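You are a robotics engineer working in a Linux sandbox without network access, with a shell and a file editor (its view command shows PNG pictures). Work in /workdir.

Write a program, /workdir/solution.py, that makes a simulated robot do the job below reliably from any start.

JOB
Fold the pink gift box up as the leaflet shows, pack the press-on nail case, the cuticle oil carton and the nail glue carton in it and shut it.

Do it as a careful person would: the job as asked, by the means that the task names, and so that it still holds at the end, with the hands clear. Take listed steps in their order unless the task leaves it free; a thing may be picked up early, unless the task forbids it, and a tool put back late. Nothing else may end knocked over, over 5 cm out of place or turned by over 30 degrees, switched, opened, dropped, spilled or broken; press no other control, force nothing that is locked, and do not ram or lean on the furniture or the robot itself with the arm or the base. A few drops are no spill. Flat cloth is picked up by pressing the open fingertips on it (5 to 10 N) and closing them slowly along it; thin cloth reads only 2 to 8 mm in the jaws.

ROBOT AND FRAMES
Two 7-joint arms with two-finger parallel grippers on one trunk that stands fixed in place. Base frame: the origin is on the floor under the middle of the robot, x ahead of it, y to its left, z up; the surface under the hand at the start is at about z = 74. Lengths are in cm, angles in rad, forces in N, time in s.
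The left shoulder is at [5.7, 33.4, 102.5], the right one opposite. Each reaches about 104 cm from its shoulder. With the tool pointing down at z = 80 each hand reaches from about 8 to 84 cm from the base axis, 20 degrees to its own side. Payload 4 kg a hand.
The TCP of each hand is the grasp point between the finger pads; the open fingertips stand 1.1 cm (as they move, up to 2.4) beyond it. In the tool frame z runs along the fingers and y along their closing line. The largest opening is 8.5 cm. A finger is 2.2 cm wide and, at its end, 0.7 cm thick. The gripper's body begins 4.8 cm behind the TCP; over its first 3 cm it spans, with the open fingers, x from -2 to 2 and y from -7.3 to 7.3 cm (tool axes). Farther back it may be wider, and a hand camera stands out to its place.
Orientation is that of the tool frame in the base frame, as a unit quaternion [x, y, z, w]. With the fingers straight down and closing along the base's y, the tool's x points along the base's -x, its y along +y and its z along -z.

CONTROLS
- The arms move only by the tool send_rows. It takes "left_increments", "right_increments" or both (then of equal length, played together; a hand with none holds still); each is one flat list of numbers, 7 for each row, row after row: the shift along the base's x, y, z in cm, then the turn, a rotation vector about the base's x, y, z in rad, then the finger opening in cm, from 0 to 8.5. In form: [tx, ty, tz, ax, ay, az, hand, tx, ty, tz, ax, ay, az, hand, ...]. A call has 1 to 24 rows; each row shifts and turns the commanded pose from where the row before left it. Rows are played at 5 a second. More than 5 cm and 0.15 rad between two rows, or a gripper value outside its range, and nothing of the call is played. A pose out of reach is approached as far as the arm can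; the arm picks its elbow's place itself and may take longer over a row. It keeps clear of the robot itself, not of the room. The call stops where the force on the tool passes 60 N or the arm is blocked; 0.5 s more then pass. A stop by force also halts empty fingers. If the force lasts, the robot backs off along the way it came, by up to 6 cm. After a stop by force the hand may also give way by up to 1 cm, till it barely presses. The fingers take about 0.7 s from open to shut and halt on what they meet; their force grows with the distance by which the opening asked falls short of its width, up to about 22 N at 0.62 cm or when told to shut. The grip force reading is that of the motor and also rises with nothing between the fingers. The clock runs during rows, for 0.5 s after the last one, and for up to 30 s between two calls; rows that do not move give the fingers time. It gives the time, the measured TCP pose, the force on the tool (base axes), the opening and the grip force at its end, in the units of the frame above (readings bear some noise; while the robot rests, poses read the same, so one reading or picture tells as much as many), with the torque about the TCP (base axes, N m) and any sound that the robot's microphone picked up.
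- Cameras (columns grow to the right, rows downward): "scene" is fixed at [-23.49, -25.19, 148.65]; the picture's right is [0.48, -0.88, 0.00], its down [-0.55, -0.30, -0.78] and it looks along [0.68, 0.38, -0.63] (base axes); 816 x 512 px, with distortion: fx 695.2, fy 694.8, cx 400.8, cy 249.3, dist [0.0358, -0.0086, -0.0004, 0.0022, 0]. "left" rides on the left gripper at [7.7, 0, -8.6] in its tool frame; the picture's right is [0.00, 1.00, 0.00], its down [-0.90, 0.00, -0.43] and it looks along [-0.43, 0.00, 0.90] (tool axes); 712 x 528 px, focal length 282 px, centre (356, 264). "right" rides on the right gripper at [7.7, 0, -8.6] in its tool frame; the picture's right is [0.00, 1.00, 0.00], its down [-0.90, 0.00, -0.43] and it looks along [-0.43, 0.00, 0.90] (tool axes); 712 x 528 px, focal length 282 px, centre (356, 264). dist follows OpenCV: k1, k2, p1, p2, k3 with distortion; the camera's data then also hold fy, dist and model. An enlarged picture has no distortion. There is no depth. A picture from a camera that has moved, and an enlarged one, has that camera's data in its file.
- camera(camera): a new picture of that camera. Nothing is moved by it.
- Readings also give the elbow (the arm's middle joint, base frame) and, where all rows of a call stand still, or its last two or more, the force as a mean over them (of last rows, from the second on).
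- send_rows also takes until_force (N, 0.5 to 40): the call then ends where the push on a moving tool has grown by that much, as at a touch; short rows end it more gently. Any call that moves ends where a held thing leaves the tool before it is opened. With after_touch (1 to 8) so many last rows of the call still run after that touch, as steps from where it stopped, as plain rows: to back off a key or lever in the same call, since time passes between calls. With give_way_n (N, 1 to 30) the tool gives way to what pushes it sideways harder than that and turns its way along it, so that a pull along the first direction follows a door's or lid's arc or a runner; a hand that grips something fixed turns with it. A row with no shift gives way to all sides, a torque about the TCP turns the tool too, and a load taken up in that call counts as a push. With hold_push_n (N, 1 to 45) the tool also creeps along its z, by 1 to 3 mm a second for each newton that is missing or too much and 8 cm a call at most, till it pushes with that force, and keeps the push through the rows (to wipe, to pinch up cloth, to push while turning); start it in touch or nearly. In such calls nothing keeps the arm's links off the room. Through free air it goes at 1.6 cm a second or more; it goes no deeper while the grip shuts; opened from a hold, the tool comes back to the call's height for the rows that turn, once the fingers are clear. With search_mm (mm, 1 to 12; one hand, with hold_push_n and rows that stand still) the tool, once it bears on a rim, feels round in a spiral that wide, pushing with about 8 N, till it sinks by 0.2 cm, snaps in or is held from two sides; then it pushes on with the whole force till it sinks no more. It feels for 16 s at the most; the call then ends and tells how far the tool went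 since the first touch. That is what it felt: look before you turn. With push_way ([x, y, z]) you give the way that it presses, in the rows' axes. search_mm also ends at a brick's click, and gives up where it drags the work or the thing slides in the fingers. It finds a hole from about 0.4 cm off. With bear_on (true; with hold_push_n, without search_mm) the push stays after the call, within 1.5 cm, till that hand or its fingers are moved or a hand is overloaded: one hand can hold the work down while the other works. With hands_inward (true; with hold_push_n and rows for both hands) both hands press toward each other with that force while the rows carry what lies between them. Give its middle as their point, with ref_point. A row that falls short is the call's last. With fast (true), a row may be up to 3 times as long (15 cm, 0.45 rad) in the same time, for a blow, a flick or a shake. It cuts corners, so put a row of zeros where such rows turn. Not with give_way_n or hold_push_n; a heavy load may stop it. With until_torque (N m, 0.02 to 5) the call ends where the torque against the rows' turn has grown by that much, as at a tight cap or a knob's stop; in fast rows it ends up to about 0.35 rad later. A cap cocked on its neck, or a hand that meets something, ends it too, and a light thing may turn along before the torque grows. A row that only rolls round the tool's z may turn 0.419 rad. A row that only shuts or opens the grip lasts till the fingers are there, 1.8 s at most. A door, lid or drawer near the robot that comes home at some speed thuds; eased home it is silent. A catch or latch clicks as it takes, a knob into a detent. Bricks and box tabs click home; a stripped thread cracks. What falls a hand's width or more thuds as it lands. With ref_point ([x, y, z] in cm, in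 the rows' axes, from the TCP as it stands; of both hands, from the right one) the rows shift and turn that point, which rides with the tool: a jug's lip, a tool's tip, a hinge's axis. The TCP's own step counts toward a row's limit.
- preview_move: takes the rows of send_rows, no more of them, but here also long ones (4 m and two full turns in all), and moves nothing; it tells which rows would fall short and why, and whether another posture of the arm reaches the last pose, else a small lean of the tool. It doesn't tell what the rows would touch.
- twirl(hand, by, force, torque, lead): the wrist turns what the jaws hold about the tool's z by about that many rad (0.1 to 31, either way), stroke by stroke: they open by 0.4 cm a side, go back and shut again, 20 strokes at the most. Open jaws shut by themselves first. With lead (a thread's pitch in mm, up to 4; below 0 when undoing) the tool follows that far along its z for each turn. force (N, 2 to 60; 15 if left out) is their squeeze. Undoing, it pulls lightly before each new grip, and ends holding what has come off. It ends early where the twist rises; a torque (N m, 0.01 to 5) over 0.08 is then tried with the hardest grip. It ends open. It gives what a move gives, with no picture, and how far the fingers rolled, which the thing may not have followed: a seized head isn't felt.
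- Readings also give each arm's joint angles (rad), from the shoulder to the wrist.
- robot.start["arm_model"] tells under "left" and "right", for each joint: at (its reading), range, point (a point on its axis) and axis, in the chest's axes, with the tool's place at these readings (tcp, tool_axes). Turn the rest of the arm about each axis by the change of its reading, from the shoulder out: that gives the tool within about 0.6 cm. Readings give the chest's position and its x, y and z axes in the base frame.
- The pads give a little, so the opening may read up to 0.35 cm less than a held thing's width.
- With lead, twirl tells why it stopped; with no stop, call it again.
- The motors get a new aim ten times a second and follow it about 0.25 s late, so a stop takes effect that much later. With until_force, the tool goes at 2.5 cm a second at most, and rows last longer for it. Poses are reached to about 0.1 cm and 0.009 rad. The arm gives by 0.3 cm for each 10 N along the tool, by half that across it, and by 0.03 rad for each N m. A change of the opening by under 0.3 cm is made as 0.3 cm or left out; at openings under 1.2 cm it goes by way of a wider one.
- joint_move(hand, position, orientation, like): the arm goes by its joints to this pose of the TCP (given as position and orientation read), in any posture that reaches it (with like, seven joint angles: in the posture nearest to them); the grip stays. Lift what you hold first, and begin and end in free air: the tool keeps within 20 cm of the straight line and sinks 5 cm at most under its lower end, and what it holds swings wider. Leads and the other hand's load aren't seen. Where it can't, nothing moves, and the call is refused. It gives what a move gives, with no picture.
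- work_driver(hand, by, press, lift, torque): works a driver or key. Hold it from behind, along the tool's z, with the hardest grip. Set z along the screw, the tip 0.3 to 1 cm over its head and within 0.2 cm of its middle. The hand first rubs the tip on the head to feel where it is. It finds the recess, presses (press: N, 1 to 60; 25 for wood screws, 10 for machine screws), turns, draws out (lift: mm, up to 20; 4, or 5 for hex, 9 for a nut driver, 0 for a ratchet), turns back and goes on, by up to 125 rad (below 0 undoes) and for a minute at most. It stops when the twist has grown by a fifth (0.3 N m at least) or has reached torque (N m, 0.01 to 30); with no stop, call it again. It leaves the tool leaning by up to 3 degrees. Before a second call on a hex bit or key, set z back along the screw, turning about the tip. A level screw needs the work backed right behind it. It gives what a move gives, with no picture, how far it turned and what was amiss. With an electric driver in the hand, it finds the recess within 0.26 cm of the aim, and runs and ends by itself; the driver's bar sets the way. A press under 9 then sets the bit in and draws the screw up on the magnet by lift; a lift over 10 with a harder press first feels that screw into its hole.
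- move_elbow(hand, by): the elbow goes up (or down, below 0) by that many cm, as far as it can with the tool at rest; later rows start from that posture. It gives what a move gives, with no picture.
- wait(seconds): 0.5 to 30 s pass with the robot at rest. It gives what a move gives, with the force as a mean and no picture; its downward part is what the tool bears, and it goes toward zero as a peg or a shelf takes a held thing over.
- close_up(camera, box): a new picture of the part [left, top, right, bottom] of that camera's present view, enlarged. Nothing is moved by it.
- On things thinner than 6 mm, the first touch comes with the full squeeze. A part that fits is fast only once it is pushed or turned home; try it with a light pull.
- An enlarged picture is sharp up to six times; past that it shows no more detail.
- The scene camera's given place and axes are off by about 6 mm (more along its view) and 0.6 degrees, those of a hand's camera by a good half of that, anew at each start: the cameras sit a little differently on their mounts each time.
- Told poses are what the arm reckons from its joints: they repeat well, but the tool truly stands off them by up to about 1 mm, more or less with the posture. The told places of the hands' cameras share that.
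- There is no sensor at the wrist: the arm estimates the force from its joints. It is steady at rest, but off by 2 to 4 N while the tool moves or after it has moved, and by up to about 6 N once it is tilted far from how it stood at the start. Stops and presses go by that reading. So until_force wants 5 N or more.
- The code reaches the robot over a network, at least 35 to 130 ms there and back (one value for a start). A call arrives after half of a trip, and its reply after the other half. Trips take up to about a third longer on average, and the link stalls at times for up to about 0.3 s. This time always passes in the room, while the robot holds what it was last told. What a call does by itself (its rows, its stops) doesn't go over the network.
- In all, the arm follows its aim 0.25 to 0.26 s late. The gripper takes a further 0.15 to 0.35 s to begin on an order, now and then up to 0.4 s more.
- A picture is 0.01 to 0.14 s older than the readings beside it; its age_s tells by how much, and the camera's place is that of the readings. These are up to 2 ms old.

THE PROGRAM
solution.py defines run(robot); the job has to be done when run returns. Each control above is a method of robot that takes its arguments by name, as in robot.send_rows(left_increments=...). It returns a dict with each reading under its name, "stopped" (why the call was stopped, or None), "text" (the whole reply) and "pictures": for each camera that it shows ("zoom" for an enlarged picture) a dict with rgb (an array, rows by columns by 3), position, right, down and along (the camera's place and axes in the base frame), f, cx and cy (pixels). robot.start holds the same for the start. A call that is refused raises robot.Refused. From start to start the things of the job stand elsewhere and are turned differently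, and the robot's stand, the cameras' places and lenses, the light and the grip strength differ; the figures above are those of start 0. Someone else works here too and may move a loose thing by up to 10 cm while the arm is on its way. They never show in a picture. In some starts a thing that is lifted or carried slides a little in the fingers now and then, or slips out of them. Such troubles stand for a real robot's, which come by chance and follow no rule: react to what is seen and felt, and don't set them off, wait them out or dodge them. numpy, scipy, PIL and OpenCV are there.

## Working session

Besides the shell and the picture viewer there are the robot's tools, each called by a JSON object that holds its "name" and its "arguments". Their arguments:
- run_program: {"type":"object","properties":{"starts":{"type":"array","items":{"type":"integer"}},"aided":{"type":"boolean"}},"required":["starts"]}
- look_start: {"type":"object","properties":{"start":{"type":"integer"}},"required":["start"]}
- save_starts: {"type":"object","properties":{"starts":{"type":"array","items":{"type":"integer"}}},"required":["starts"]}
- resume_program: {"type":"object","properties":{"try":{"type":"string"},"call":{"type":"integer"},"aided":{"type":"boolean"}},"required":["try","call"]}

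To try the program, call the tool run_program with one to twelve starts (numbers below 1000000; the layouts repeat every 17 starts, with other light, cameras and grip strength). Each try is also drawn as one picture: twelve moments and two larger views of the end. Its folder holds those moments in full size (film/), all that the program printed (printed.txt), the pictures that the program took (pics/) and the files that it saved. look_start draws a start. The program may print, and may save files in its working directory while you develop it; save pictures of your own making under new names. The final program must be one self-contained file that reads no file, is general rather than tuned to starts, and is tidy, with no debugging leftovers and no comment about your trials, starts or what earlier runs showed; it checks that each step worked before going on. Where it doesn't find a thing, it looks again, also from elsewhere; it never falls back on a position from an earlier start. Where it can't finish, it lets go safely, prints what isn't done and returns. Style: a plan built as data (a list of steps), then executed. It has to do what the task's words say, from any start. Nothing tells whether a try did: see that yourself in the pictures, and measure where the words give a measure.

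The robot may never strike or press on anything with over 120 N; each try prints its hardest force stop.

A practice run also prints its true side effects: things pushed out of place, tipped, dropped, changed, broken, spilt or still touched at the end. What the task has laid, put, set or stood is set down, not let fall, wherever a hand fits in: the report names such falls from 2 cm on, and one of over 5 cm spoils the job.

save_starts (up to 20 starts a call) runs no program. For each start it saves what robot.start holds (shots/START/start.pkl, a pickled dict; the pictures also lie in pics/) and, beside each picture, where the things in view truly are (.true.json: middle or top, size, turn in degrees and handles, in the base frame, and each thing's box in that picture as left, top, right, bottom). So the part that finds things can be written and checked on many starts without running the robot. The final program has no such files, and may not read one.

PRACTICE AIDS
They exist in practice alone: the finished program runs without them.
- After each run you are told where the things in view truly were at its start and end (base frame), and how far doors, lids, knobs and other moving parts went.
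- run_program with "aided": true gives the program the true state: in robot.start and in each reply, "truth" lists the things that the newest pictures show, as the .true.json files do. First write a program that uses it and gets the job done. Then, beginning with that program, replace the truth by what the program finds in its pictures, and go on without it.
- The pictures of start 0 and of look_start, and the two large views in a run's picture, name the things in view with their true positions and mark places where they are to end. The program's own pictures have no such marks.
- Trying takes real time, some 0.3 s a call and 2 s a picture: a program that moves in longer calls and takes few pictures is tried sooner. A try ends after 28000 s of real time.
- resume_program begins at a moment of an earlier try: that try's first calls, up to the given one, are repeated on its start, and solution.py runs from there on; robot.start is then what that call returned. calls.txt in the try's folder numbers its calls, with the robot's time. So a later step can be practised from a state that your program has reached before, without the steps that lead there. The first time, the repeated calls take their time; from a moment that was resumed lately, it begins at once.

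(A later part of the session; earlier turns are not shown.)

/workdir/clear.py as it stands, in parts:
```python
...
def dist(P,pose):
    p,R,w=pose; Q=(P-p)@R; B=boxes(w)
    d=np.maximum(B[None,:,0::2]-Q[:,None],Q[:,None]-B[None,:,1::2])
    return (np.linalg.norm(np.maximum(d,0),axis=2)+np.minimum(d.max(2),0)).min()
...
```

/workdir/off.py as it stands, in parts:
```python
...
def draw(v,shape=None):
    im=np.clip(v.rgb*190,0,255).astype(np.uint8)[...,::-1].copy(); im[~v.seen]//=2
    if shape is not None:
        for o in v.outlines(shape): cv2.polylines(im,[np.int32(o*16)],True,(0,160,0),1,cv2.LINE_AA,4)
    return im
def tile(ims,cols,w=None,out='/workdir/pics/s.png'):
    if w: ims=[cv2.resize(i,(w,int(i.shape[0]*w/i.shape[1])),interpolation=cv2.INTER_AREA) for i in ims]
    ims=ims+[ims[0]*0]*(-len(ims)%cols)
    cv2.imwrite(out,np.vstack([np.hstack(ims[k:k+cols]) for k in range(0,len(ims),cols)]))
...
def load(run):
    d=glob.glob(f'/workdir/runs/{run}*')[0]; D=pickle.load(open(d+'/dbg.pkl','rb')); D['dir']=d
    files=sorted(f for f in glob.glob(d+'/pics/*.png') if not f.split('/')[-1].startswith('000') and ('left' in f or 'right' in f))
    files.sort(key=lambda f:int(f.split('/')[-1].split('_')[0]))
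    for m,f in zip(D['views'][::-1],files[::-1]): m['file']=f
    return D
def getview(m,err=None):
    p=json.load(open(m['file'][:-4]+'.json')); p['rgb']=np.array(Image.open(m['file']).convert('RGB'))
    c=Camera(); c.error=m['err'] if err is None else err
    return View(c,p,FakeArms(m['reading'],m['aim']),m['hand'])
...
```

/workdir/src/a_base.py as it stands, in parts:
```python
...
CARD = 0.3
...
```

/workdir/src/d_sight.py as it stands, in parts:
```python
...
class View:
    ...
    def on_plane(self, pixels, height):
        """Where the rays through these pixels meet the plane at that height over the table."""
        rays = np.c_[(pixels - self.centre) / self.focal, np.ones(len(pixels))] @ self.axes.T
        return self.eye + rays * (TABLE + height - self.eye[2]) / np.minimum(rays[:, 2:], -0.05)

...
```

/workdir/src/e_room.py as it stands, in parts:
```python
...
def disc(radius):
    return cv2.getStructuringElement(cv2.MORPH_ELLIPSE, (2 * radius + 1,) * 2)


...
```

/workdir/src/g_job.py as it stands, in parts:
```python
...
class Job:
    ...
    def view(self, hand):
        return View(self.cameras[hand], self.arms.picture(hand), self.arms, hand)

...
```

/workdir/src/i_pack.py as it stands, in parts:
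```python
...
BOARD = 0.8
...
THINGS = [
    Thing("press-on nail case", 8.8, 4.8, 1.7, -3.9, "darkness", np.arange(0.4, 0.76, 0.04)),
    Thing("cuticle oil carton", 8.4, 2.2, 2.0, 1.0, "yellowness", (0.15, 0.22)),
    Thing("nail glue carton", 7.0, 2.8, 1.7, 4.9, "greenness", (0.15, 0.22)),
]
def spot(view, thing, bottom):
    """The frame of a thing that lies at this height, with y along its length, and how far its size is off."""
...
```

```bash
cd /workdir && cat src/i_pack.py src/j_shut.py src/k_plan.py; cat mk.sh; cat debug.py; cat rp.sh lg.sh; cat off.py
```

```text
# ---------------------------------------------------------------- packing

Thing = namedtuple("Thing", "name length width height slot hue levels")
BOARD = 0.8
SLOT_Y = 0.45
MISFIT = 1.6
THINGS = [
    Thing("press-on nail case", 8.8, 4.8, 1.7, -3.9, "darkness", np.arange(0.4, 0.76, 0.04)),
    Thing("cuticle oil carton", 8.4, 2.2, 2.0, 1.0, "yellowness", (0.15, 0.22)),
    Thing("nail glue carton", 7.0, 2.8, 1.7, 4.9, "greenness", (0.15, 0.22)),
]


def spot(view, thing, bottom):
    """The frame of a thing that lies at this height, with y along its length, and how far its size is off."""
    best = None, math.inf
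    for level in thing.levels:
        mask = cv2.morphologyEx(np.uint8(view.seen & (getattr(view, thing.hue) > level)), cv2.MORPH_CLOSE, disc(2))
        for contour in cv2.findContours(mask, cv2.RETR_LIST, cv2.CHAIN_APPROX_SIMPLE)[0]:
            hull = cv2.convexHull(contour)[:, 0]
            if cv2.contourArea(hull) < 150:
                continue
            area, shared = cv2.intersectConvexConvex(
                *(np.float32(view.on_plane(hull, bottom + height)[:, :2]) for height in (0, thing.height)))
            if area > 0:
                (x, y), (across, along), yaw = cv2.minAreaRect(shared)
                misfit = abs(max(across, along) - thing.length) + abs(min(across, along) - thing.width)
                misfit += 2 * (1 - area / (across * along))
                if misfit < best[1] and 15 < x < 75 and abs(y) < 48:
                    best = Frame(x, y, yaw + 90 * (across > along)), misfit
    return best


def find(job, thing):
    """Looks over the table from one place after another till the thing is seen."""
    for x, y in (42, -16), (42, -28), (42, -5), (52, -14), (32, -14):
        job.arms.station(RIGHT, BASE.pose((x, y, 24), facing(90, 8, -90)))
        frame, misfit = spot(job.view(RIGHT), thing, BOARD)
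        if misfit < MISFIT:
            return frame
    raise Trouble(f"the {thing.name} is not to be seen")


def pick(job, thing):
    """Takes a thing across its width. Returns how far below the TCP its bottom then is."""
    arms, frame = job.arms, find(job, thing)

    def at(height, opening, back=0.0):
        ahead = frame.child(0, 0, wrap(frame.yaw + 75, 180) - 75 - frame.yaw)
        return ahead.pose((0, -back, height), facing(90), thing.width)._replace(opening=opening)

    wide = thing.width + 1.5
    for _ in range(3):
        arms.swing(RIGHT, at(13, wide, 1.5))
        before, (frame, misfit) = frame, spot(job.view(RIGHT), thing, BOARD)
        if misfit > MISFIT:
            raise Trouble(f"the {thing.name} has moved")
        if math.dist(before[:2], frame[:2]) < 1.5:
            break
    arms.move(RIGHT, [at(7, wide), at(4, wide)])
    arms.feel(RIGHT, at(-1, wide), step=0.35)
    support = BASE.tip(arms.measured(RIGHT))[2]
    if support > BOARD + 0.5:
        raise Trouble(f"the fingers do not get round the {thing.name}")
    arms.move(RIGHT, [at(support + 0.55, wide)])
    arms.shift(RIGHT, opening=thing.width - 0.45, still=4)
    if arms.width(RIGHT) < thing.width - 0.38:
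        raise Trouble(f"the {thing.name} is not between the fingers")
    return overhang(thing.width) + 0.55


def pack(job, thing):
    """Carries a thing low over the table and the side wall and sets it down in the box."""
    arms, depth = job.arms, pick(job, thing)

    def at(x, bottom):
        return Pose(job.box.frame.to_base((x, SLOT_Y, bottom + depth)), spin(job.box.frame.yaw) @ facing(90), arms.aim[RIGHT].opening)

    height = 3.7 if job.box.frame.from_base(arms.aim[RIGHT].point)[0] > 14 else 5.5
    lifted = Pose(np.r_[arms.aim[RIGHT].point[:2], TABLE + height + depth], *arms.aim[RIGHT][1:])
    arms.move(RIGHT, [lifted, at(14, height)], step=2.5)
    job.view(RIGHT)
    job.confirm(LEFT)
    arms.move(RIGHT, [at(12.5, 5.5), at(thing.slot, 5.5), at(thing.slot, 3.5)], step=2.5)
    arms.feel(RIGHT, at(thing.slot, -0.5), step=0.35)
    arms.shift(RIGHT, (0, 0, 0.1), opening=thing.width + 0.45, still=3)


def is_packed(job, thing):
    frame, misfit = min((spot(view, thing, CARD) for view in job.views), key=lambda found: found[1])
    if misfit > MISFIT:
        return False
    corners = job.box.frame.from_base(frame.to_base(
        [(x * thing.width / 2, y * thing.length / 2, 0) for x in (-1, 1) for y in (-1, 1)]))
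    return np.all(np.abs(corners[:, :2] - (thing.slot, SLOT_Y)) < (thing.width / 2 + 1, 5.3))


# ---------------------------------------------------------------- shutting

def on_lid(wall, lid, along, off=CARD / 2):
    """The y and z of a point on the lid's outer face, with the back wall and the lid at these angles."""
    def way(angle):
        return heading(angle)[:2]

    return np.array([6.15, 0.15]) + 4.29 * way(wall) + along * way(wall + lid) + off * way(wall + lid - 90)


def on_flap(lid, flap):
    """The y and z of a point on the flap's outer face, with the back wall upright."""
    return on_lid(90, lid, 11.28, 0) + 2.4 * heading(90 + lid + flap)[:2] + CARD / 2 * heading(lid + flap)[:2]


def shut_lid(job):
    """One hand swings the lid over from behind while the other steers the flap in and presses the lid home."""
    arms = job.arms
    job.hold(job.box.frame, Stance(RIGHT, 1, -6.4, 90, 25, -90), height=4.3, force=25)
    frame = job.box.frame

    def behind(y, z, lean=0):
        return frame.pose((-1, y, z), about((0, 1, 0), -10) @ pitched(facing(90), -lean), edge=-1)

    def before(y, z, lean=12, aside=10, x=1):
        return frame.pose((x, y, z), about((0, 1, 0), aside) @ pitched(facing(90), lean), edge=1)

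    start = on_lid(job.box.angles["back wall"] - 5, 0, 11.28)
    job.come(LEFT, behind(*start + (1, 8)))
    arms.move(LEFT, [behind(*start + (1, -1))])
    arms.move(LEFT, [behind(*on_lid(wall, lid, 11.28) + (0.05, -1)) for wall, lid in ((60, 10), (75, 12), (88, 14))]
              + [behind(*on_lid(90, lid, along), lean) for lid, along, lean in ((22, 7, 10), (30, 3.5, 20), (40, 1.8, 27))],
              step=1)
    arms.move(LEFT, [behind(*on_lid(90, lid, 1.7, 0), 27) for lid in (50, 58)], step=0.5)
    arms.bear(LEFT, 18)
    arms.move(RIGHT, [before(-5.8, 4.9, 25, 0), before(-9, 5.3, 25, 0), before(*on_flap(63, 50) + (-1, -0.45))])
    arms.move(RIGHT, [before(*on_flap(*stage) - (0, 1.25)) for stage in ((63, 65), (63, 85), (63, 104), (69, 104))],
              step=0.3)
    arms.move(LEFT, [behind(*on_lid(90, 85, 1.7, -1.35), 6)])
    arms.move(RIGHT, [before(-7, 4), before(-7.5, 7.3, x=3), before(-3.0, 7.3, 0, 12, 5)])
    arms.move(RIGHT, [before(-3.0, 4, 0, 12, 5)], step=0.6)
    arms.bear(RIGHT, 20)
    arms.move(LEFT, [behind(5, 5.1, 5), behind(7, 10, 10)], step=1.5)
    job.retire(LEFT)
    arms.move(RIGHT, [before(-3.0, 7, 0, 12, 5)], step=0.5)


def is_shut(job):
    """Looks at the box from the side to see whether the lid lies level with the walls."""
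    job.arms.move(RIGHT, [job.box.frame.pose((19, 0, 11), facing(180, 38, 0))])
    views = [job.view(RIGHT)]
    job.retire(RIGHT)
    gaps = np.arange(0, 30, 2)
    costs = [mismatch(job.box.folded({"back wall": 88, "lid": 92 - gap}), views) for gap in gaps]
    return gaps[np.argmin(costs)] < 6


# ---------------------------------------------------------------- the plan

Crease = namedtuple("Crease", "least usual")
Step = namedtuple("Step", "name action arguments creases base check", defaults=((), {}, "floor", None))
ATTEMPTS = 5


def plan(job):
    """The steps of the leaflet, beginning with the side wall that has more room."""
    frame = upright(job.box.frame)
    hand = min(NAMES, key=lambda hand: job.room.awkwardness(frame, side_stances(hand))[0])
    first = hand if frame is job.box.frame else -hand

    def side(side, ears):
        return {f"{NAMES[side]} side": Crease(84, 88), f"{NAMES[side]} front ear": ears, f"{NAMES[side]} back ear": ears}

    return [
        Step(f"raising the {NAMES[first]} side", fold_side, (first,), side(first, Crease(-90, -30))),
        Step("making room for the tray", slide, (first, TRAY_STANCES), check=has_room),
        Step(f"raising the {NAMES[-first]} side", fold_side, (-first,), side(-first, Crease(-90, -30))),
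        Step("folding in the left ears", fold_ears, (LEFT,), side(LEFT, Crease(65, 85))),
        Step("folding in the right ears", fold_ears, (RIGHT,), side(RIGHT, Crease(65, 85))),
        Step("raising the front wall", raise_front_wall, (), {"front wall": Crease(28, 42), "wall top": Crease(8, 35)}),
        Step("locking the front wall", lock_front_wall, (),
             {"front wall": Crease(83, 89), "wall top": Crease(0, 93), "inner wall": Crease(0, 87)}, check=tabs_are_home),
        Step("making room for the lid", slide, (RIGHT, LID_STANCES), check=has_room),
        Step("creasing the back wall", crease_back_wall, (), {"back wall": Crease(34, 44)}, "back wall"),
        Step("folding the left wing", fold_wing, (LEFT,), {"left wing": Crease(86, 93)}, "back wall"),
        Step("folding the flap", fold_flap, (), {"flap": Crease(44, 55)}, "back wall"),
        Step("folding the right wing", fold_wing, (RIGHT,), {"right wing": Crease(86, 93)}, "back wall"),
        Step("setting the tray down", set_tray_down, (), {"back wall": Crease(25, 44)}),
        *(Step(f"packing the {thing.name}", pack, (thing,), check=is_packed) for thing in THINGS),
        Step("shutting the lid", shut_lid, (),
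             {"back wall": Crease(78, 88), "lid": Crease(75, 92), "flap": Crease(0, 88)}, check=is_shut),
    ]


def worked(job, step, slack):
    """Looks at the box and tells whether the step is done, its creases allowed to fall short by slack."""
    usual = {name: crease.usual for name, crease in step.creases.items()}
    job.look(job.box.folded(usual)._replace(base=step.base), list(usual))
    folded = all(job.box.angles[name] >= crease.least - slack for name, crease in step.creases.items())
    return folded and job.box.base == step.base and (not step.check or step.check(job, *step.arguments))


def carry_out(job, step):
    """Does a step, again and again if need be, till it is seen to be done."""
    for attempt in range(ATTEMPTS):
        with job.tolerating(step.name):
            step.action(job, *step.arguments)
        job.withdraw()
        if worked(job, step, attempt):
            return
        print(f"{step.name}: not done yet")
    raise Trouble(f"{step.name} did not work")


def run(robot):
    job = Job(robot)
    steps = None
    try:
        job.survey()
        steps = plan(job)
        while steps:
            carry_out(job, steps[0])
            del steps[0]
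        print("The box is folded, packed and shut.")
    except (Trouble, robot.Refused) as trouble:
        with job.tolerating("letting go"):
            job.withdraw()
        print(f"Giving up: {trouble}.")
        print("Not done:", ", ".join(step.name for step in steps) if steps else "the whole job")
# sh mk.sh [STOP-prefix] [run call] [extra]
cd /workdir
{ cat src/*.py; echo; [ -n "$4" ] && cat $4; if [ -n "$2" ]; then echo "FROM=('$2',$3)"; else echo "FROM=None"; fi; echo "STOP='$1'"; cat debug.py; } > solution.py
python -c "import solution"


# ======== development only
import pickle, sys, time, traceback
sys.path.insert(0, '/workdir')
from clear import gap as _gap
np.set_printoptions(precision=2, suppress=True, linewidth=170)
_SH={'left side':'Ls','right side':'Rs','left front ear':'Lfe','right front ear':'Rfe','left back ear':'Lbe','right back ear':'Rbe','front wall':'fw','wall top':'wt','inner wall':'iw','back wall':'bw','lid':'lid','flap':'flap','left wing':'Lw','right wing':'Rw'}
_TN={'flap':'lid flap','left wing':'left lid wing','right wing':'right lid wing'}
class Spy:
    def __init__(s, r):
        s.r=r; s.start=r.start; s.Refused=r.Refused; s.n=0; s.T={}; s.log=[]; s.views=[]; s.gap=(9,0); s.prev={}; s.fmax=(0,0); s.last=r.start; s.states={}; s.step=''; s.heard=''; s.first=None
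        s.note(r.start)
    def note(s,r):
        s.T.update({t['name']:t for t in r.get('truth',[])})
    def __getattr__(s,name):
        f=getattr(s.r,name)
        def call(**k):
            try: r=f(**k)
            except s.Refused as e:
                s.log.append(f'{s.n} REFUSED {name} {e}'); print('  refused',name,str(e)[:150]); raise
            s.n+=1; s.note(r)
            if 'left_position' in r:
                s.last=r; P={h:(np.array(r[h+'_position']),Rotation.from_quat(r[h+'_orientation']).as_matrix(),max(0,r[h+'_grip_width'])) for h in ('left','right')}
                g=_gap(P['left'],P['right']) if np.linalg.norm(P['left'][0]-P['right'][0])<25 else 9
                s.gap=min(s.gap,(round(g,1),s.n))
                F=JOB.box.frame if JOB else BASE; txt=''
                for h in P:
                    if h+'_increments' in k or k.get('hand')==h or name=='wait':
                        fo=spin(-F.yaw)@r[h+'_wrist_force']; s.fmax=max(s.fmax,(round(np.linalg.norm(fo)),s.n))
                        txt+=f" {h[0]}{F.tip(Pose(*P[h]))} F{np.round(fo,0)} w{r[h+'_grip_width']}/{r[h+'_grip_force']} q{np.round(r[h+'_joint angles'],1).tolist()}"
                extra=[l for l in r['text'].split('\n') if 'heard' in l or 'short' in l or 'reach' in l]
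                st=sys._getframe(1); names=[]
                while st: names.append(st.f_code.co_name); st=st.f_back
                s.log.append(f"{s.n} {'<'.join(n for n in names[:5] if n not in ('play','move','carry_out','<lambda>'))} {txt} gap{g:.1f} {r['stopped'] or ''} {extra or ''}")
                if extra and 'heard' in extra[0]: s.heard=getattr(s,'heard','')+f' {s.n}:'+extra[0][7:]
            return r
        return call
JOB=None
_view=Job.view
def view(job,hand):
    v=_view(job,hand); s=job.arms.robot
    s.views.append(dict(n=s.n,step=s.step,hand=hand,reading={k:x for k,x in job.arms.reading.items() if k not in('pictures','truth')},aim={h:tuple(a) for h,a in job.arms.aim.items()},truth=dict(s.T),box=(tuple(job.box.frame),dict(job.box.angles),job.box.base),err=job.cameras[hand].error.copy(),by=sys._getframe(1).f_code.co_name))
    return v
Job.view=view
def report(job,tag):
    s=job.arms.robot; out=''
    for k,v in _SH.items():
        t=s.T.get('pink gift box '+_TN.get(k,k)); e=job.box.angles.get(k,0)
        now=(round(t['now']) if t else None,round(e))
        p=s.prev.get(k,(0 if t else None,0))
        if abs(now[1]-p[1])>1 or t and abs(now[0]-(p[0] or 0))>1: s.prev[k]=now; out+=f' {v}={now[0]}/{now[1]}' if t else f' {v}~{now[1]}'
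    b=s.T.get('pink gift box'); F=job.box.frame
    if b:
        c=np.array(b['centre']) if job.box.base=='floor' else None
        out+=f" err{F.from_base(c)[:2] if c is not None else ''}{wrap(b['yaw']-F.yaw):.0f}"
    if tag.startswith('pack'):
        for th in THINGS:
            if th.name in tag and th.name in s.T: t=s.T[th.name]; out+=f" item{F.from_base(t['centre'])}{wrap(t['yaw']-F.yaw+90*(th.width<4),180):.0f}"
    s.log.append(f"#{s.n} {tag[:22]}:{out} @{F.x:.0f},{F.y:.0f},{F.yaw:.0f} g{s.gap} F{s.fmax}{getattr(s,'heard','')}".replace('np.float64',''))
    if s.gap[0]<0.6 or s.fmax[0]>45 or tag.startswith(('shut','lock')) or RESUME: print(s.log[-1])
    s.gap=(9,0); s.fmax=(0,0); s.heard=''
    s.states[s.n]=dict(box=(tuple(job.box.frame),dict(job.box.angles),job.box.base),err={h:c.error for h,c in job.cameras.items()},room=job.room and job.room.__dict__,aim={h:tuple(a) for h,a in job.arms.aim.items()},extra={k:v for k,v in job.__dict__.items() if k in ('things',)},next=tag,clicks=job.arms.clicks,first=s.__dict__.get('first'))
_carry=carry_out
def carry_out(job,step):
    global JOB
    JOB=job; s=job.arms.robot; s.step=step.name
    if RESUME and SKIP[0]:
        if step.name==RESUME['next']: SKIP[0]=False
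        return
    if STOP and step.name.startswith(STOP): raise SystemExit
    s.log.append('== '+step.name)
    try: _carry(job,step)
    finally: report(job,step.name)
_survey=Job.survey
def survey(job):
    global JOB
    JOB=job
    if RESUME and SKIP[0]:
        R=RESUME; job.box=Box(Frame(*R['box'][0]),R['box'][1],R['box'][2]); job.room=Room.__new__(Room); job.room.__dict__=R['room']
        for h in NAMES: job.cameras[h].error=R['err'][h]; job.arms.aim[h]=Pose(*R['aim'][h])
        job.arms.clicks=R.get('clicks',2); job.arms.robot.n=FROM[1]; job.arms.robot.first=R['first']
        return
    _survey(job); report(job,'survey')
Job.survey=survey
RESUME=FROM and pickle.load(open(f'/workdir/runs/{FROM[0]}/dbg.pkl','rb'))['states'][FROM[1]]; SKIP=[True]
_run=run
def run(robot):
    s=Spy(robot); t=time.time()
    try: _run(s)
    except SystemExit: pass
    except Exception: print(''.join(traceback.format_exc().splitlines(True)[-5:]))
    finally:
        open('log.txt','w').write('\n'.join(s.log)); pickle.dump(dict(views=s.views,states=s.states),open('dbg.pkl','wb'))
        print(f"calls {s.n} t {s.last['t']:.0f} real {time.time()-t:.0f}")
def probe(tag='',names=('front wall','wall top','inner wall','left side','right side','left front ear','right front ear'),zoom=None):
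    s=JOB.arms.robot; r=s.r.camera(camera='scene'); s.note(r); r2=s.r.camera(camera='left'); s.note(r2); A=JOB.arms; F=JOB.box.frame
    print(tag,' '.join(f"{_SH[k]}{s.T['pink gift box '+_TN.get(k,k)]['now']:.0f}" for k in names if 'pink gift box '+_TN.get(k,k) in s.T),f"R{F.tip(A.measured(RIGHT,A.width(RIGHT)))} w{A.width(RIGHT)} F{np.round(spin(-F.yaw)@A.force(RIGHT))}")
# sh rp.sh RUN : step reports
for d in /workdir/runs/$1*; do echo "-- ${d##*/}"; grep '^#' $d/log.txt | grep -E "${2:-.}" | cut -c1-${3:-150}; done
# sh lg.sh RUN 'step prefix' : compact log of one step
awk -v p="== $2" 'index($0,"==")==1{on=(index($0,p)==1)} on' /workdir/runs/$1*/log.txt | sed 's/ q\[[^]]*\]//g; s/  */ /g; s/<carry_out//; s/; the commanded.*//' | cut -c1-150
import pickle,time,glob,os,sys
for f in sorted(glob.glob('/workdir/src/*.py')): exec(compile(open(f).read(),f,'exec'))
np.set_printoptions(precision=2,suppress=True,linewidth=170)
class FakeRobot:
    def __init__(s,r): s.start=r
def mkview(cams,h,r):
    A=Arms(FakeRobot(r)); return View(cams[h],r['pictures'][NAMES[h]],A,h)
def draw(v,shape=None):
    im=np.clip(v.rgb*190,0,255).astype(np.uint8)[...,::-1].copy(); im[~v.seen]//=2
    if shape is not None:
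        for o in v.outlines(shape): cv2.polylines(im,[np.int32(o*16)],True,(0,160,0),1,cv2.LINE_AA,4)
    return im
def tile(ims,cols,w=None,out='/workdir/pics/s.png'):
    if w: ims=[cv2.resize(i,(w,int(i.shape[0]*w/i.shape[1])),interpolation=cv2.INTER_AREA) for i in ims]
    ims=ims+[ims[0]*0]*(-len(ims)%cols)
    cv2.imwrite(out,np.vstack([np.hstack(ims[k:k+cols]) for k in range(0,len(ims),cols)]))
import json
from PIL import Image
class FakeArms(Arms):
    def __init__(s,reading,aim): s.reading=reading; s.aim={h:Pose(*a) for h,a in aim.items()}
def load(run):
    d=glob.glob(f'/workdir/runs/{run}*')[0]; D=pickle.load(open(d+'/dbg.pkl','rb')); D['dir']=d
    files=sorted(f for f in glob.glob(d+'/pics/*.png') if not f.split('/')[-1].startswith('000') and ('left' in f or 'right' in f))
    files.sort(key=lambda f:int(f.split('/')[-1].split('_')[0]))
    for m,f in zip(D['views'][::-1],files[::-1]): m['file']=f
    return D
def getview(m,err=None):
    p=json.load(open(m['file'][:-4]+'.json')); p['rgb']=np.array(Image.open(m['file']).convert('RGB'))
    c=Camera(); c.error=m['err'] if err is None else err
    return View(c,p,FakeArms(m['reading'],m['aim']),m['hand'])
def getbox(m): return Box(Frame(*m['box'][0]),m['box'][1],m['box'][2])
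TN={'flap':'lid flap','left wing':'left lid wing','right wing':'right lid wing'}
def truebox(m):
    T=m['truth']; A={k:T['pink gift box '+TN.get(k,k)]['now'] for k in PANELS if 'pink gift box '+TN.get(k,k) in T}; b=T['pink gift box']
    if b['tilt']<20: return Box(Frame(*b['centre'][:2],b['yaw']),A,'floor')
    c=np.array(T['pink gift box back wall']['pivot'])-spin(b['yaw'])@[0,6.15,0]
    return Box(Frame(*c[:2],b['yaw']),A,'back wall')
```

View /workdir/start0/pics/000_scene.png

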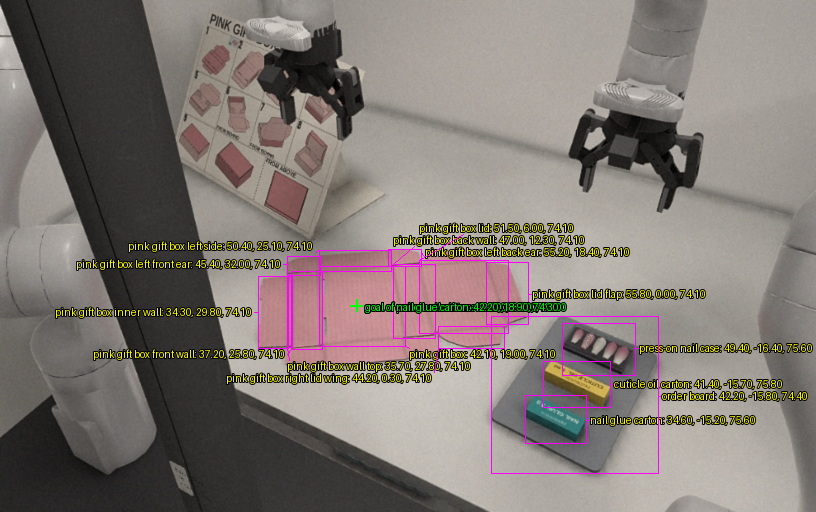

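```bash
cd /workdir && ls runs | tail -30; cat t7.py; python - <<'E'
import pickle
d=pickle.load(open('data/items.pkl','rb'))
print(type(d),len(d)); 
x=d[0] if isinstance(d,list) else list(d.values())[0]
print(type(x), x.keys() if hasattr(x,'keys') else [type(a) for a in x])
E
sh rp.sh 056_start4
```

```text
048_start14
049_start14
050_start14
051_start14
052_start0
052_start1
052_start2
052_start7
053_start2
054_start2
055_start0
056_start3
056_start4
056_start5
056_start6
056_start8
056_start9
057_start6
058_start10
058_start2
058_start6
058_start8
059_start10
060_start10
061_start6
062_start6
063_start10
064_start10
065_start10
066_start10
from off import *
def look(box,views,expected):
    box,q=fit(box.folded(expected),views)
    if q<0.5: box=fit(search(box,views),views)[0]
    return fit(scan(box,views,expected),views,list(expected))
EXP=[{'left side':88},{},{'right side':88},{'left side':88,'left front ear':85,'left back ear':85},{'right side':88,'right front ear':85,'right back ear':85},{'front wall':42,'wall top':30},{'front wall':90,'wall top':90,'inner wall':90},{},{'back wall':44},{'left wing':92},{'flap':55},{'right wing':92},{'back wall':44}]
L=[]
for r in ('050','051'):
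    D=load(r); V=[m for m in D['views'] if m['by'] in('look','survey')][-100:]
    if r=='050': V=V[4:]
    L+=list(zip(V[::2],V[1::2]))
for k,e in enumerate(EXP):
    if not e: continue
    out=''
    for j in (k+1,k):
        a,b=L[j]; T=truebox(b); t=time.time(); views=[getview(a),getview(b)]
        B=truebox(L[k][1]); B=B._replace(frame=T.frame,base=truebox(L[k+1][1]).base)
        box,q=look(B,views,e); out+=' | '+' '.join(f'{T.angles[n]:.0f}/{box.angles[n]:.0f}' for n in e)+f' q{q:.2f} {np.array(box.frame)-T.frame} {time.time()-t:.1f}s'
    print(list(e)[-1],out)
<class 'list'> 82
<class 'tuple'> [<class 'str'>, <class 'dict'>]
-- 056_start4
#13 survey: err[-0.18  0.01]0 @49,18,-75 g(9, 0) F(4, 7)
#62 raising the left side: Ls=92/92 Lfe=-36/-36 Lbe=-36/-36 err[-0.17  0.01]0 @49,18,-74 g((2.5), 53) F(32, 53)
#64 making room for the tr: err[-0.18  0.01]0 @49,18,-74 g(9, 0) F(0, 0)
#113 raising the right side: Rs=85/85 Rfe=-7/-7 Rbe=-7/-7 err[-0.1   0.06]0 @49,19,-73 g((2.1), 76) F(30, 69)
#139 folding in the left ea: Lfe=84/87 Lbe=86/88 err[-0.12  0.04]0 @50,20,-73 g((1.1), 126) F(33, 118)
#166 folding in the right e: Rfe=84/82 Rbe=85/80 err[-0.15  0.02]0 @50,20,-73 g((1.2), 149) F(30, 150)
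#191 raising the front wall: Ls=88/93 fw=42/43 wt=6/32 iw=30/0 err[-0.15 -0.03]-0 @50,20,-73 g((2.0), 181) F(32, 172)
#231 locking the front wall: Rs=89/86 Lfe=90/87 Rfe=90/82 fw=89/88 wt=81/102 iw=98/87 err[-0.    0.04]0 @51,20,-76 g((2.9), 215) F(31, 197) 225:click,
#247 making room for the li: err[ 0.07 -0.06]0 @44,16,-85 g(9, 0) F(7, 238)
#267 creasing the back wall: bw=44/45 err-0 @45,16,-85 g((2.7), 257) F(30, 258)
#291 folding the left wing: Lw=94/95 err-0 @45,16,-85 g((2.1), 281) F(31, 282)
#315 folding the flap: flap=56/55 err-0 @45,16,-85 g((2.0), 305) F(32, 296)
#340 folding the right wing: Rw=92/92 err0 @45,16,-84 g((2.3), 330) F(33, 321)
#352 setting the tray down: bw=42/43 err[ 0.04 -0.08]1 @45,16,-85 g(9, 0) F(6, 345)
#438 packing the press-on n: err[ 0.08 -0.04]1 item[-3.73  0.01  1.1 ]1 @45,16,-85 g((3.9), 364) F(4, 400)
```

```bash
cd /workdir && cat > t8.py <<'E'
from off import *
L=pickle.load(open('data/items.pkl','rb'))
print(L[0][0],L[0][1].keys())
import collections
print(collections.Counter((r,m['by']) for r,m in L))
E
python t8.py; sh lg.sh 056_start4 'packing the press' | head -60
```

```text
051_start14 dict_keys(['n', 'step', 'hand', 'reading', 'aim', 'truth', 'box', 'err', 'by', 'file'])
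Counter({('051_start14', 'look'): 6, ('052_start7', 'look'): 6, ('056_start3', 'recognise'): 6, ('056_start5', 'recognise'): 6, ('056_start9', 'recognise'): 6, ('052_start7', 'find'): 5, ('056_start4', 'find'): 5, ('051_start14', 'find'): 4, ('056_start4', 'pick'): 4, ('051_start14', 'pick'): 3, ('052_start7', 'pick'): 3, ('056_start3', 'find'): 3, ('056_start3', 'pick'): 3, ('056_start5', 'find'): 3, ('056_start5', 'pick'): 3, ('056_start9', 'find'): 3, ('056_start9', 'pick'): 3, ('052_start1', 'look'): 2, ('052_start2', 'look'): 2, ('056_start4', 'recognise'): 2, ('052_start1', 'find'): 1, ('052_start1', 'pick'): 1, ('052_start2', 'find'): 1, ('052_start2', 'pick'): 1})
== packing the press-on nail case
353 station<find<pick<pack r[31.65 -5.88 24.07] F[0. 1. 0.] w0.0/33.0 gap9.0 
355 swing<pick<pack r[20.86 -6.27 13.39] F[1. 0. 0.] w6.33/0.1 gap9.0 
357 pick<pack r[20.89 -4.3 4.4 ] F[-0. -0. -1.] w6.33/0.1 gap9.0 
358 feel<pick<pack r[20.87 -4.34 0.8 ] F[ 1. -1. 2.] w6.33/0.3 gap9.0 stopped in row 13 (right hand): the force on the tool changed by as much as was 
359 pick<pack r[20.87 -4.37 1.68] F[ 0. 0. -0.] w6.33/0.1 gap9.0 
360 shift<pick<pack r[20.89 -4.36 1.39] F[0. 0. 1.] w4.81/19.2 gap9.0 
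361 pack r[13.94 0.44 4.23] F[ 3. 1. -1.] w4.81/19.3 gap9.0 
364 pack r[-3.88 0.43 4.08] F[ 0. -0. -1.] w4.81/19.7 gap3.9 
365 feel<pack r[-3.88 0.41 0.88] F[1. 0. 1.] w4.81/19.5 gap9.0 stopped in row 12 (right hand): the force on the tool changed by as much as was asked
366 shift<pack r[-3.88 0.39 1.08] F[ 0. -0. -1.] w5.32/0.0 gap9.0 
367 shift<rise<retire r[-3.87 0.41 9.91] F[1. 1. 0.] w5.32/0.0 gap4.4 
368 retire<withdraw r[14.49 4.12 21.74] F[0. 0. 2.] w0.0/32.5 gap9.0 
369 station<retire<withdraw r[13.74 4.21 21.99] F[-0. 1. -3.] w0.0/32.0 gap9.0 
370 shift<rise<retire l[-12.5 11.44 22. ] F[-2. 0. 2.] w0.0/32.7 gap9.0 
371 retire<withdraw l[-13.11 6.92 22.03] F[-1. 0. 1.] w0.0/33.0 gap9.0 
372 station<retire<withdraw l[-13.1 6.95 22.01] F[-1. 0. 1.] w0.0/33.4 gap9.0 
375 station<find<pick<pack r[31.72 -5.82 23.99] F[-0. 4. -0.] w0.0/32.2 gap9.0 
377 station<find<pick<pack r[43.63 -6.93 24.01] F[-0. -1. -1.] w0.0/32.3 gap9.0 
379 station<find<pick<pack r[20.67 -4.79 24. ] F[ 3. 1. -3.] w0.0/32.7 gap9.0 
381 station<find<pick<pack r[30.64 4.3 23.96] F[-0. -1. 0.] w0.0/32.5 gap9.0 
383 station<find<pick<pack r[ 28.72 -15.61 24.02] F[ 2. 3. -0.] w0.0/32.1 gap9.0 
385 swing<pick<pack r[ 35.56 -10.03 13.26] F[-0. -1. 1.] w6.37/0.0 gap9.0 
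387 swing<pick<pack r[28.58 -7.43 13.27] F[2. 1. 0.] w6.37/0.0 gap9.0 
389 shift<rise<retire r[28.58 -7.45 13.29] F[2. 2. 0.] w6.37/0.0 gap9.0 
390 retire<withdraw r[14.64 4.23 21.79] F[ 2. -0. 1.] w0.0/29.0 gap9.0 
391 station<retire<withdraw r[13.79 4.36 21.99] F[ 2. -1. -1.] w0.0/29.2 gap9.0 
394 station<find<pick<pack r[31.74 -5.85 24.02] F[ 2. 0. -0.] w0.0/29.6 gap9.0 
396 swing<pick<pack r[33.67 -7.33 13.4 ] F[2. 1. 3.] w6.37/0.1 gap9.0 
398 shift<rise<retire r[33.66 -7.31 13.44] F[2. 1. 3.] w6.37/0.1 gap9.0 
399 retire<withdraw r[14.6 4.12 21.9 ] F[-1. -1. -0.] w0.0/32.2 gap9.0 
400 station<retire<withdraw r[13.79 4.26 22.03] F[ 3. 1. -2.] w0.0/32.3 gap9.0 
403 station<find<pick<pack r[31.72 -5.84 24.02] F[ 0. 1. -2.] w0.0/31.8 gap9.0 
405 station<find<pick<pack r[43.7 -6.99 24.02] F[ 0. 2. -1.] w0.0/31.6 gap9.0 
407 station<find<pick<pack r[20.71 -4.81 24.02] F[ 2. 2. -0.] w0.0/31.6 gap9.0 
409 station<find<pick<pack r[30.6 4.32 24.01] F[ 0. -1. -1.] w0.0/32.1 gap9.0 
411 station<find<pick<pack r[ 28.73 -15.63 24. ] F[0. 1. 0.] w0.0/32.4 gap9.0 
413 swing<pick<pack r[ 35.44 -10.14 13.23] F[ 2. -1. -1.] w6.29/0.0 gap9.0 
415 swing<pick<pack r[28.51 -7.39 13.27] F[ 2. -2. 1.] w6.29/0.0 gap9.0 
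417 shift<rise<retire r[28.51 -7.4 13.31] F[ 2. -2. 1.] w6.29/0.1 gap9.0 
418 retire<withdraw r[14.55 4.24 21.78] F[ 1. -1. 1.] w0.0/28.8 gap9.0 
419 station<retire<withdraw r[13.72 4.29 22. ] F[ 2. 1. -2.] w0.0/29.0 gap9.0 
422 station<find<pick<pack r[31.76 -5.83 23.95] F[ 0. 1. -1.] w0.0/28.9 gap9.0 
424 station<find<pick<pack r[43.68 -6.93 24.04] F[ 0. 1. -1.] w0.0/28.9 gap9.0 
426 station<find<pick<pack r[20.7 -4.77 23.97] F[ 2. -0. -0.] w0.0/28.8 gap9.0 
428 station<find<pick<pack r[30.63 4.33 23.92] F[-1. -1. 2.] w0.0/29.3 gap9.0 
430 station<find<pick<pack r[ 28.76 -15.6 24. ] F[ 0. 3. -0.] w0.0/29.1 gap9.0 
432 swing<pick<pack r[35.45 -9.99 13.2 ] F[ 0. -1. 1.] w6.29/0.0 gap9.0 
434 shift<rise<retire r[35.45 -9.99 13.27] F[-0. -1. 1.] w6.29/0.0 gap9.0 
435 retire<withdraw r[14.56 4.22 21.87] F[3. 0. 0.] w0.0/33.8 gap9.0 
436 station<retire<withdraw r[13.76 4.3 22. ] F[-0. 1. -2.] w0.0/33.4 gap9.0 
#438 packing the press-on n: err[ 0.08 -0.04]1 item[-3.73 0.01 1.1 ]1 @45,16,-85 g((3.9), 364) F(4, 400)
```

```bash
cd /workdir && cat > t9.py <<'E'
from off import *
D=load('056_start4')
V=[m for m in D['views'] if m['step'].startswith('packing')]
ims=[]
for m in V[:8]:
    v=getview(m); print(m['n'],m['by'],m['hand'],spot(v,THINGS[0],BOARD),spot(v,THINGS[0],CARD)); ims.append(draw(v))
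tile(ims[:6],3,520)
E
python t9.py
```

```text
354 find 1 (Frame(x=42.00651931762695, y=-5.431624412536621, yaw=83.38203430175781), 0.2130292498827202) (Frame(x=42.04018020629883, y=-5.377600193023682, yaw=83.64810180664062), 0.1481124205206159)
356 pick 1 (Frame(x=42.473533630371094, y=-5.125901222229004, yaw=83.41749572753906), 0.7254135160607678) (Frame(x=42.33550262451172, y=-5.107077598571777, yaw=83.41748046875), 0.42085662731876194)
362 pack 1 (Frame(x=39.27064895629883, y=-13.025540351867676, yaw=123.42338943481445), 3.6344968888169085) (Frame(x=38.69403839111328, y=-13.634299278259277, yaw=123.42338943481445), 3.961568682074337)
363 confirm -1 (Frame(x=47.459068298339844, y=4.142940521240234, yaw=71.48155975341797), 3.2467167909892933) (Frame(x=47.343772888183594, y=3.803236484527588, yaw=71.48157501220703), 3.0575483182741223)
373 recognise -1 (Frame(x=44.49834442138672, y=19.776840209960938, yaw=96.94036722183228), 0.28998932328959026) (Frame(x=44.40691375732422, y=19.672677993774414, yaw=96.94039011001587), 0.22141314060094075)
374 recognise 1 (Frame(x=44.53617858886719, y=19.452625274658203, yaw=95.96737289428711), 0.43288314341349166) (Frame(x=44.450416564941406, y=19.650484085083008, yaw=95.96737718582153), 0.4915726240925391)
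376 find 1 (Frame(x=41.49715042114258, y=-18.57537269592285, yaw=61.08195114135742), 3.102242046938944) (Frame(x=41.493961334228516, y=-18.702983856201172, yaw=61.08195114135742), 2.928289969154952)
378 find 1 (Frame(x=41.338951110839844, y=-14.687576293945312, yaw=95.06001806259155), 3.957682030869734) (Frame(x=41.33287048339844, y=-14.583066940307617, yaw=95.0600175857544), 3.7981772107108664)
```

View /workdir/pics/s.png

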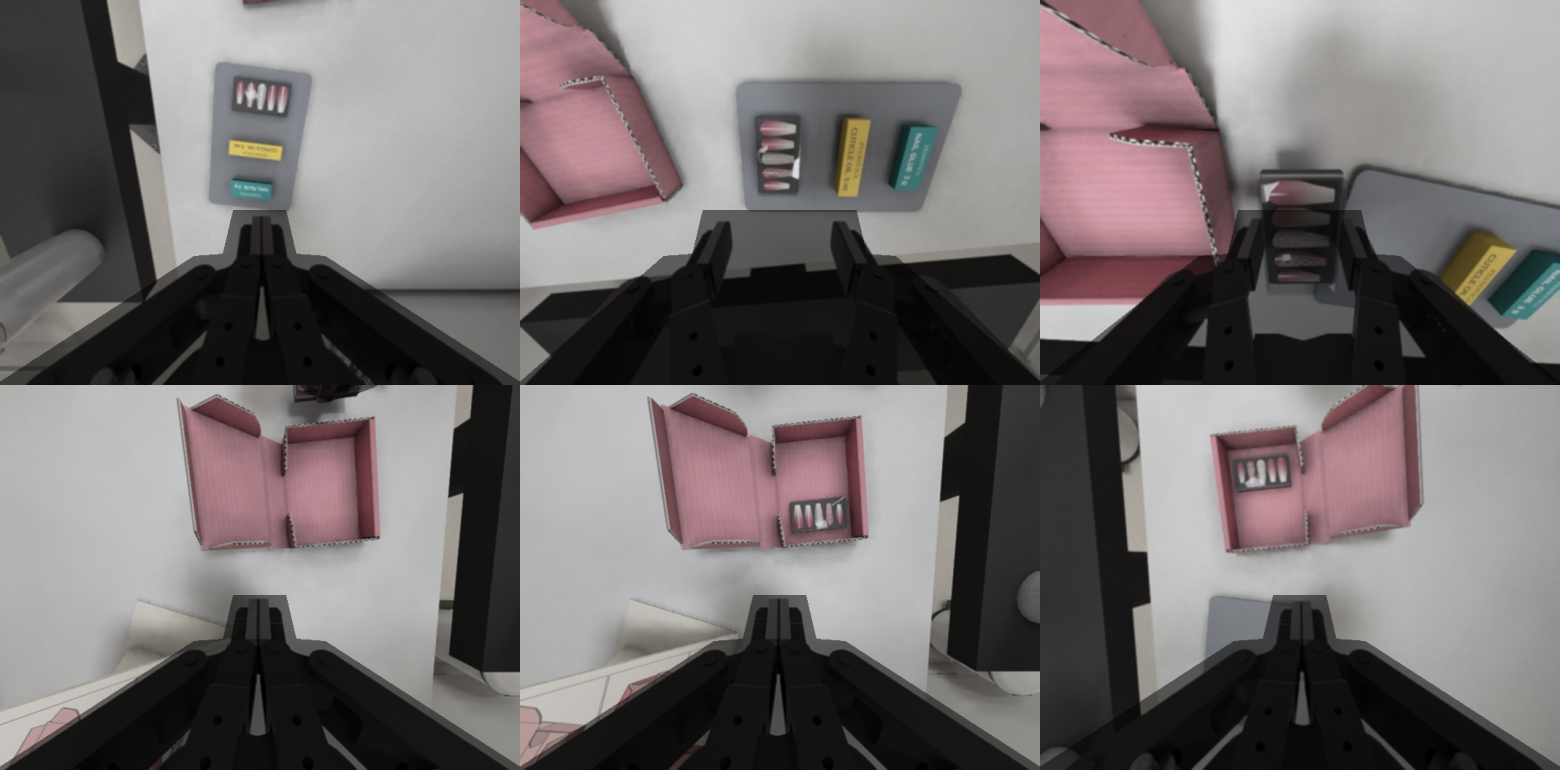

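```bash
cd /workdir && cat > t8.py <<'E'
from off import *
L=pickle.load(open('data/items.pkl','rb'))
def cands(view, thing, bottom):
    out=[]
    for level in thing.levels:
        mask = cv2.morphologyEx(np.uint8(view.seen & (getattr(view, thing.hue) > level)), cv2.MORPH_CLOSE, disc(2))
        for contour in cv2.findContours(mask, cv2.RETR_LIST, cv2.CHAIN_APPROX_SIMPLE)[0]:
            hull = cv2.convexHull(contour)[:, 0]
            if cv2.contourArea(hull) < 150: continue
            area, shared = cv2.intersectConvexConvex(*(np.float32(view.on_plane(hull, bottom + height)[:, :2]) for height in (0, thing.height)))
            if area > 0:
                (x, y), (across, along), yaw = cv2.minAreaRect(shared)
                misfit = abs(max(across, along) - thing.length) + abs(min(across, along) - thing.width)+2 * (1 - area / (across * along))
                if misfit<2.2 and 15 < x < 75 and abs(y) < 48:
                    m=cv2.fillConvexPoly(np.zeros(mask.shape,np.uint8),hull,1)>0
                    out.append((misfit,x,y,view.pink[m].mean(),view.rgb[m][:,1].std(),level))
    return out
T=[];F=[]
for r,m in L:
    v=getview(m); th=THINGS[0]; t=m['truth'].get(th.name)
    c=cands(v,th,0.55)
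    good=[x for x in c if math.dist(x[1:3],t['centre'][:2])<2]; bad=[x for x in c if x not in good]
    if good: T.append(min(good))
    F+= [(r,m['n'],*np.round(x,2)) for x in bad]
T=np.array(T); print(len(T)); print(T.min(0),T.max(0),np.median(T,0))
for f in F: print(*f)
E
python t8.py
```

```text
50
[  0.06  29.9  -33.18   0.2    0.16   0.4 ] [ 1.6  52.7  20.96  0.51  0.27  0.64] [ 0.35 44.41 12.17  0.4   0.2   0.44]
051_start14 340 1.35 38.41 -20.91 0.0 0.16 0.52
051_start14 359 0.68 30.76 -19.06 0.0 0.1 0.52
052_start1 331 2.06 52.04 -13.17 0.0 0.15 0.56
052_start2 436 2.18 38.38 -5.36 0.0 0.17 0.4
052_start7 324 1.49 39.91 -25.77 0.0 0.2 0.4
052_start7 343 1.7 57.49 24.82 0.0 0.11 0.4
056_start4 354 1.97 40.99 -20.13 0.0 0.16 0.44
056_start4 356 2.13 41.74 -17.23 0.0 0.15 0.52
056_start4 384 1.51 39.31 -19.36 0.0 0.15 0.44
056_start4 386 1.43 41.55 -13.21 0.0 0.2 0.4
056_start4 386 1.76 41.06 -20.44 0.0 0.14 0.44
056_start4 397 1.7 41.63 -20.8 0.0 0.1 0.44
056_start5 415 0.91 37.3 -18.18 0.0 0.13 0.48
056_start9 312 2.03 42.38 -18.85 0.0 0.19 0.48
056_start9 332 2.07 49.14 -20.6 0.0 0.14 0.52
056_start9 334 1.73 48.81 -20.89 0.0 0.12 0.48
056_start9 351 1.47 49.29 -20.94 0.0 0.13 0.48
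056_start9 353 1.32 51.14 -21.94 0.0 0.15 0.44
```

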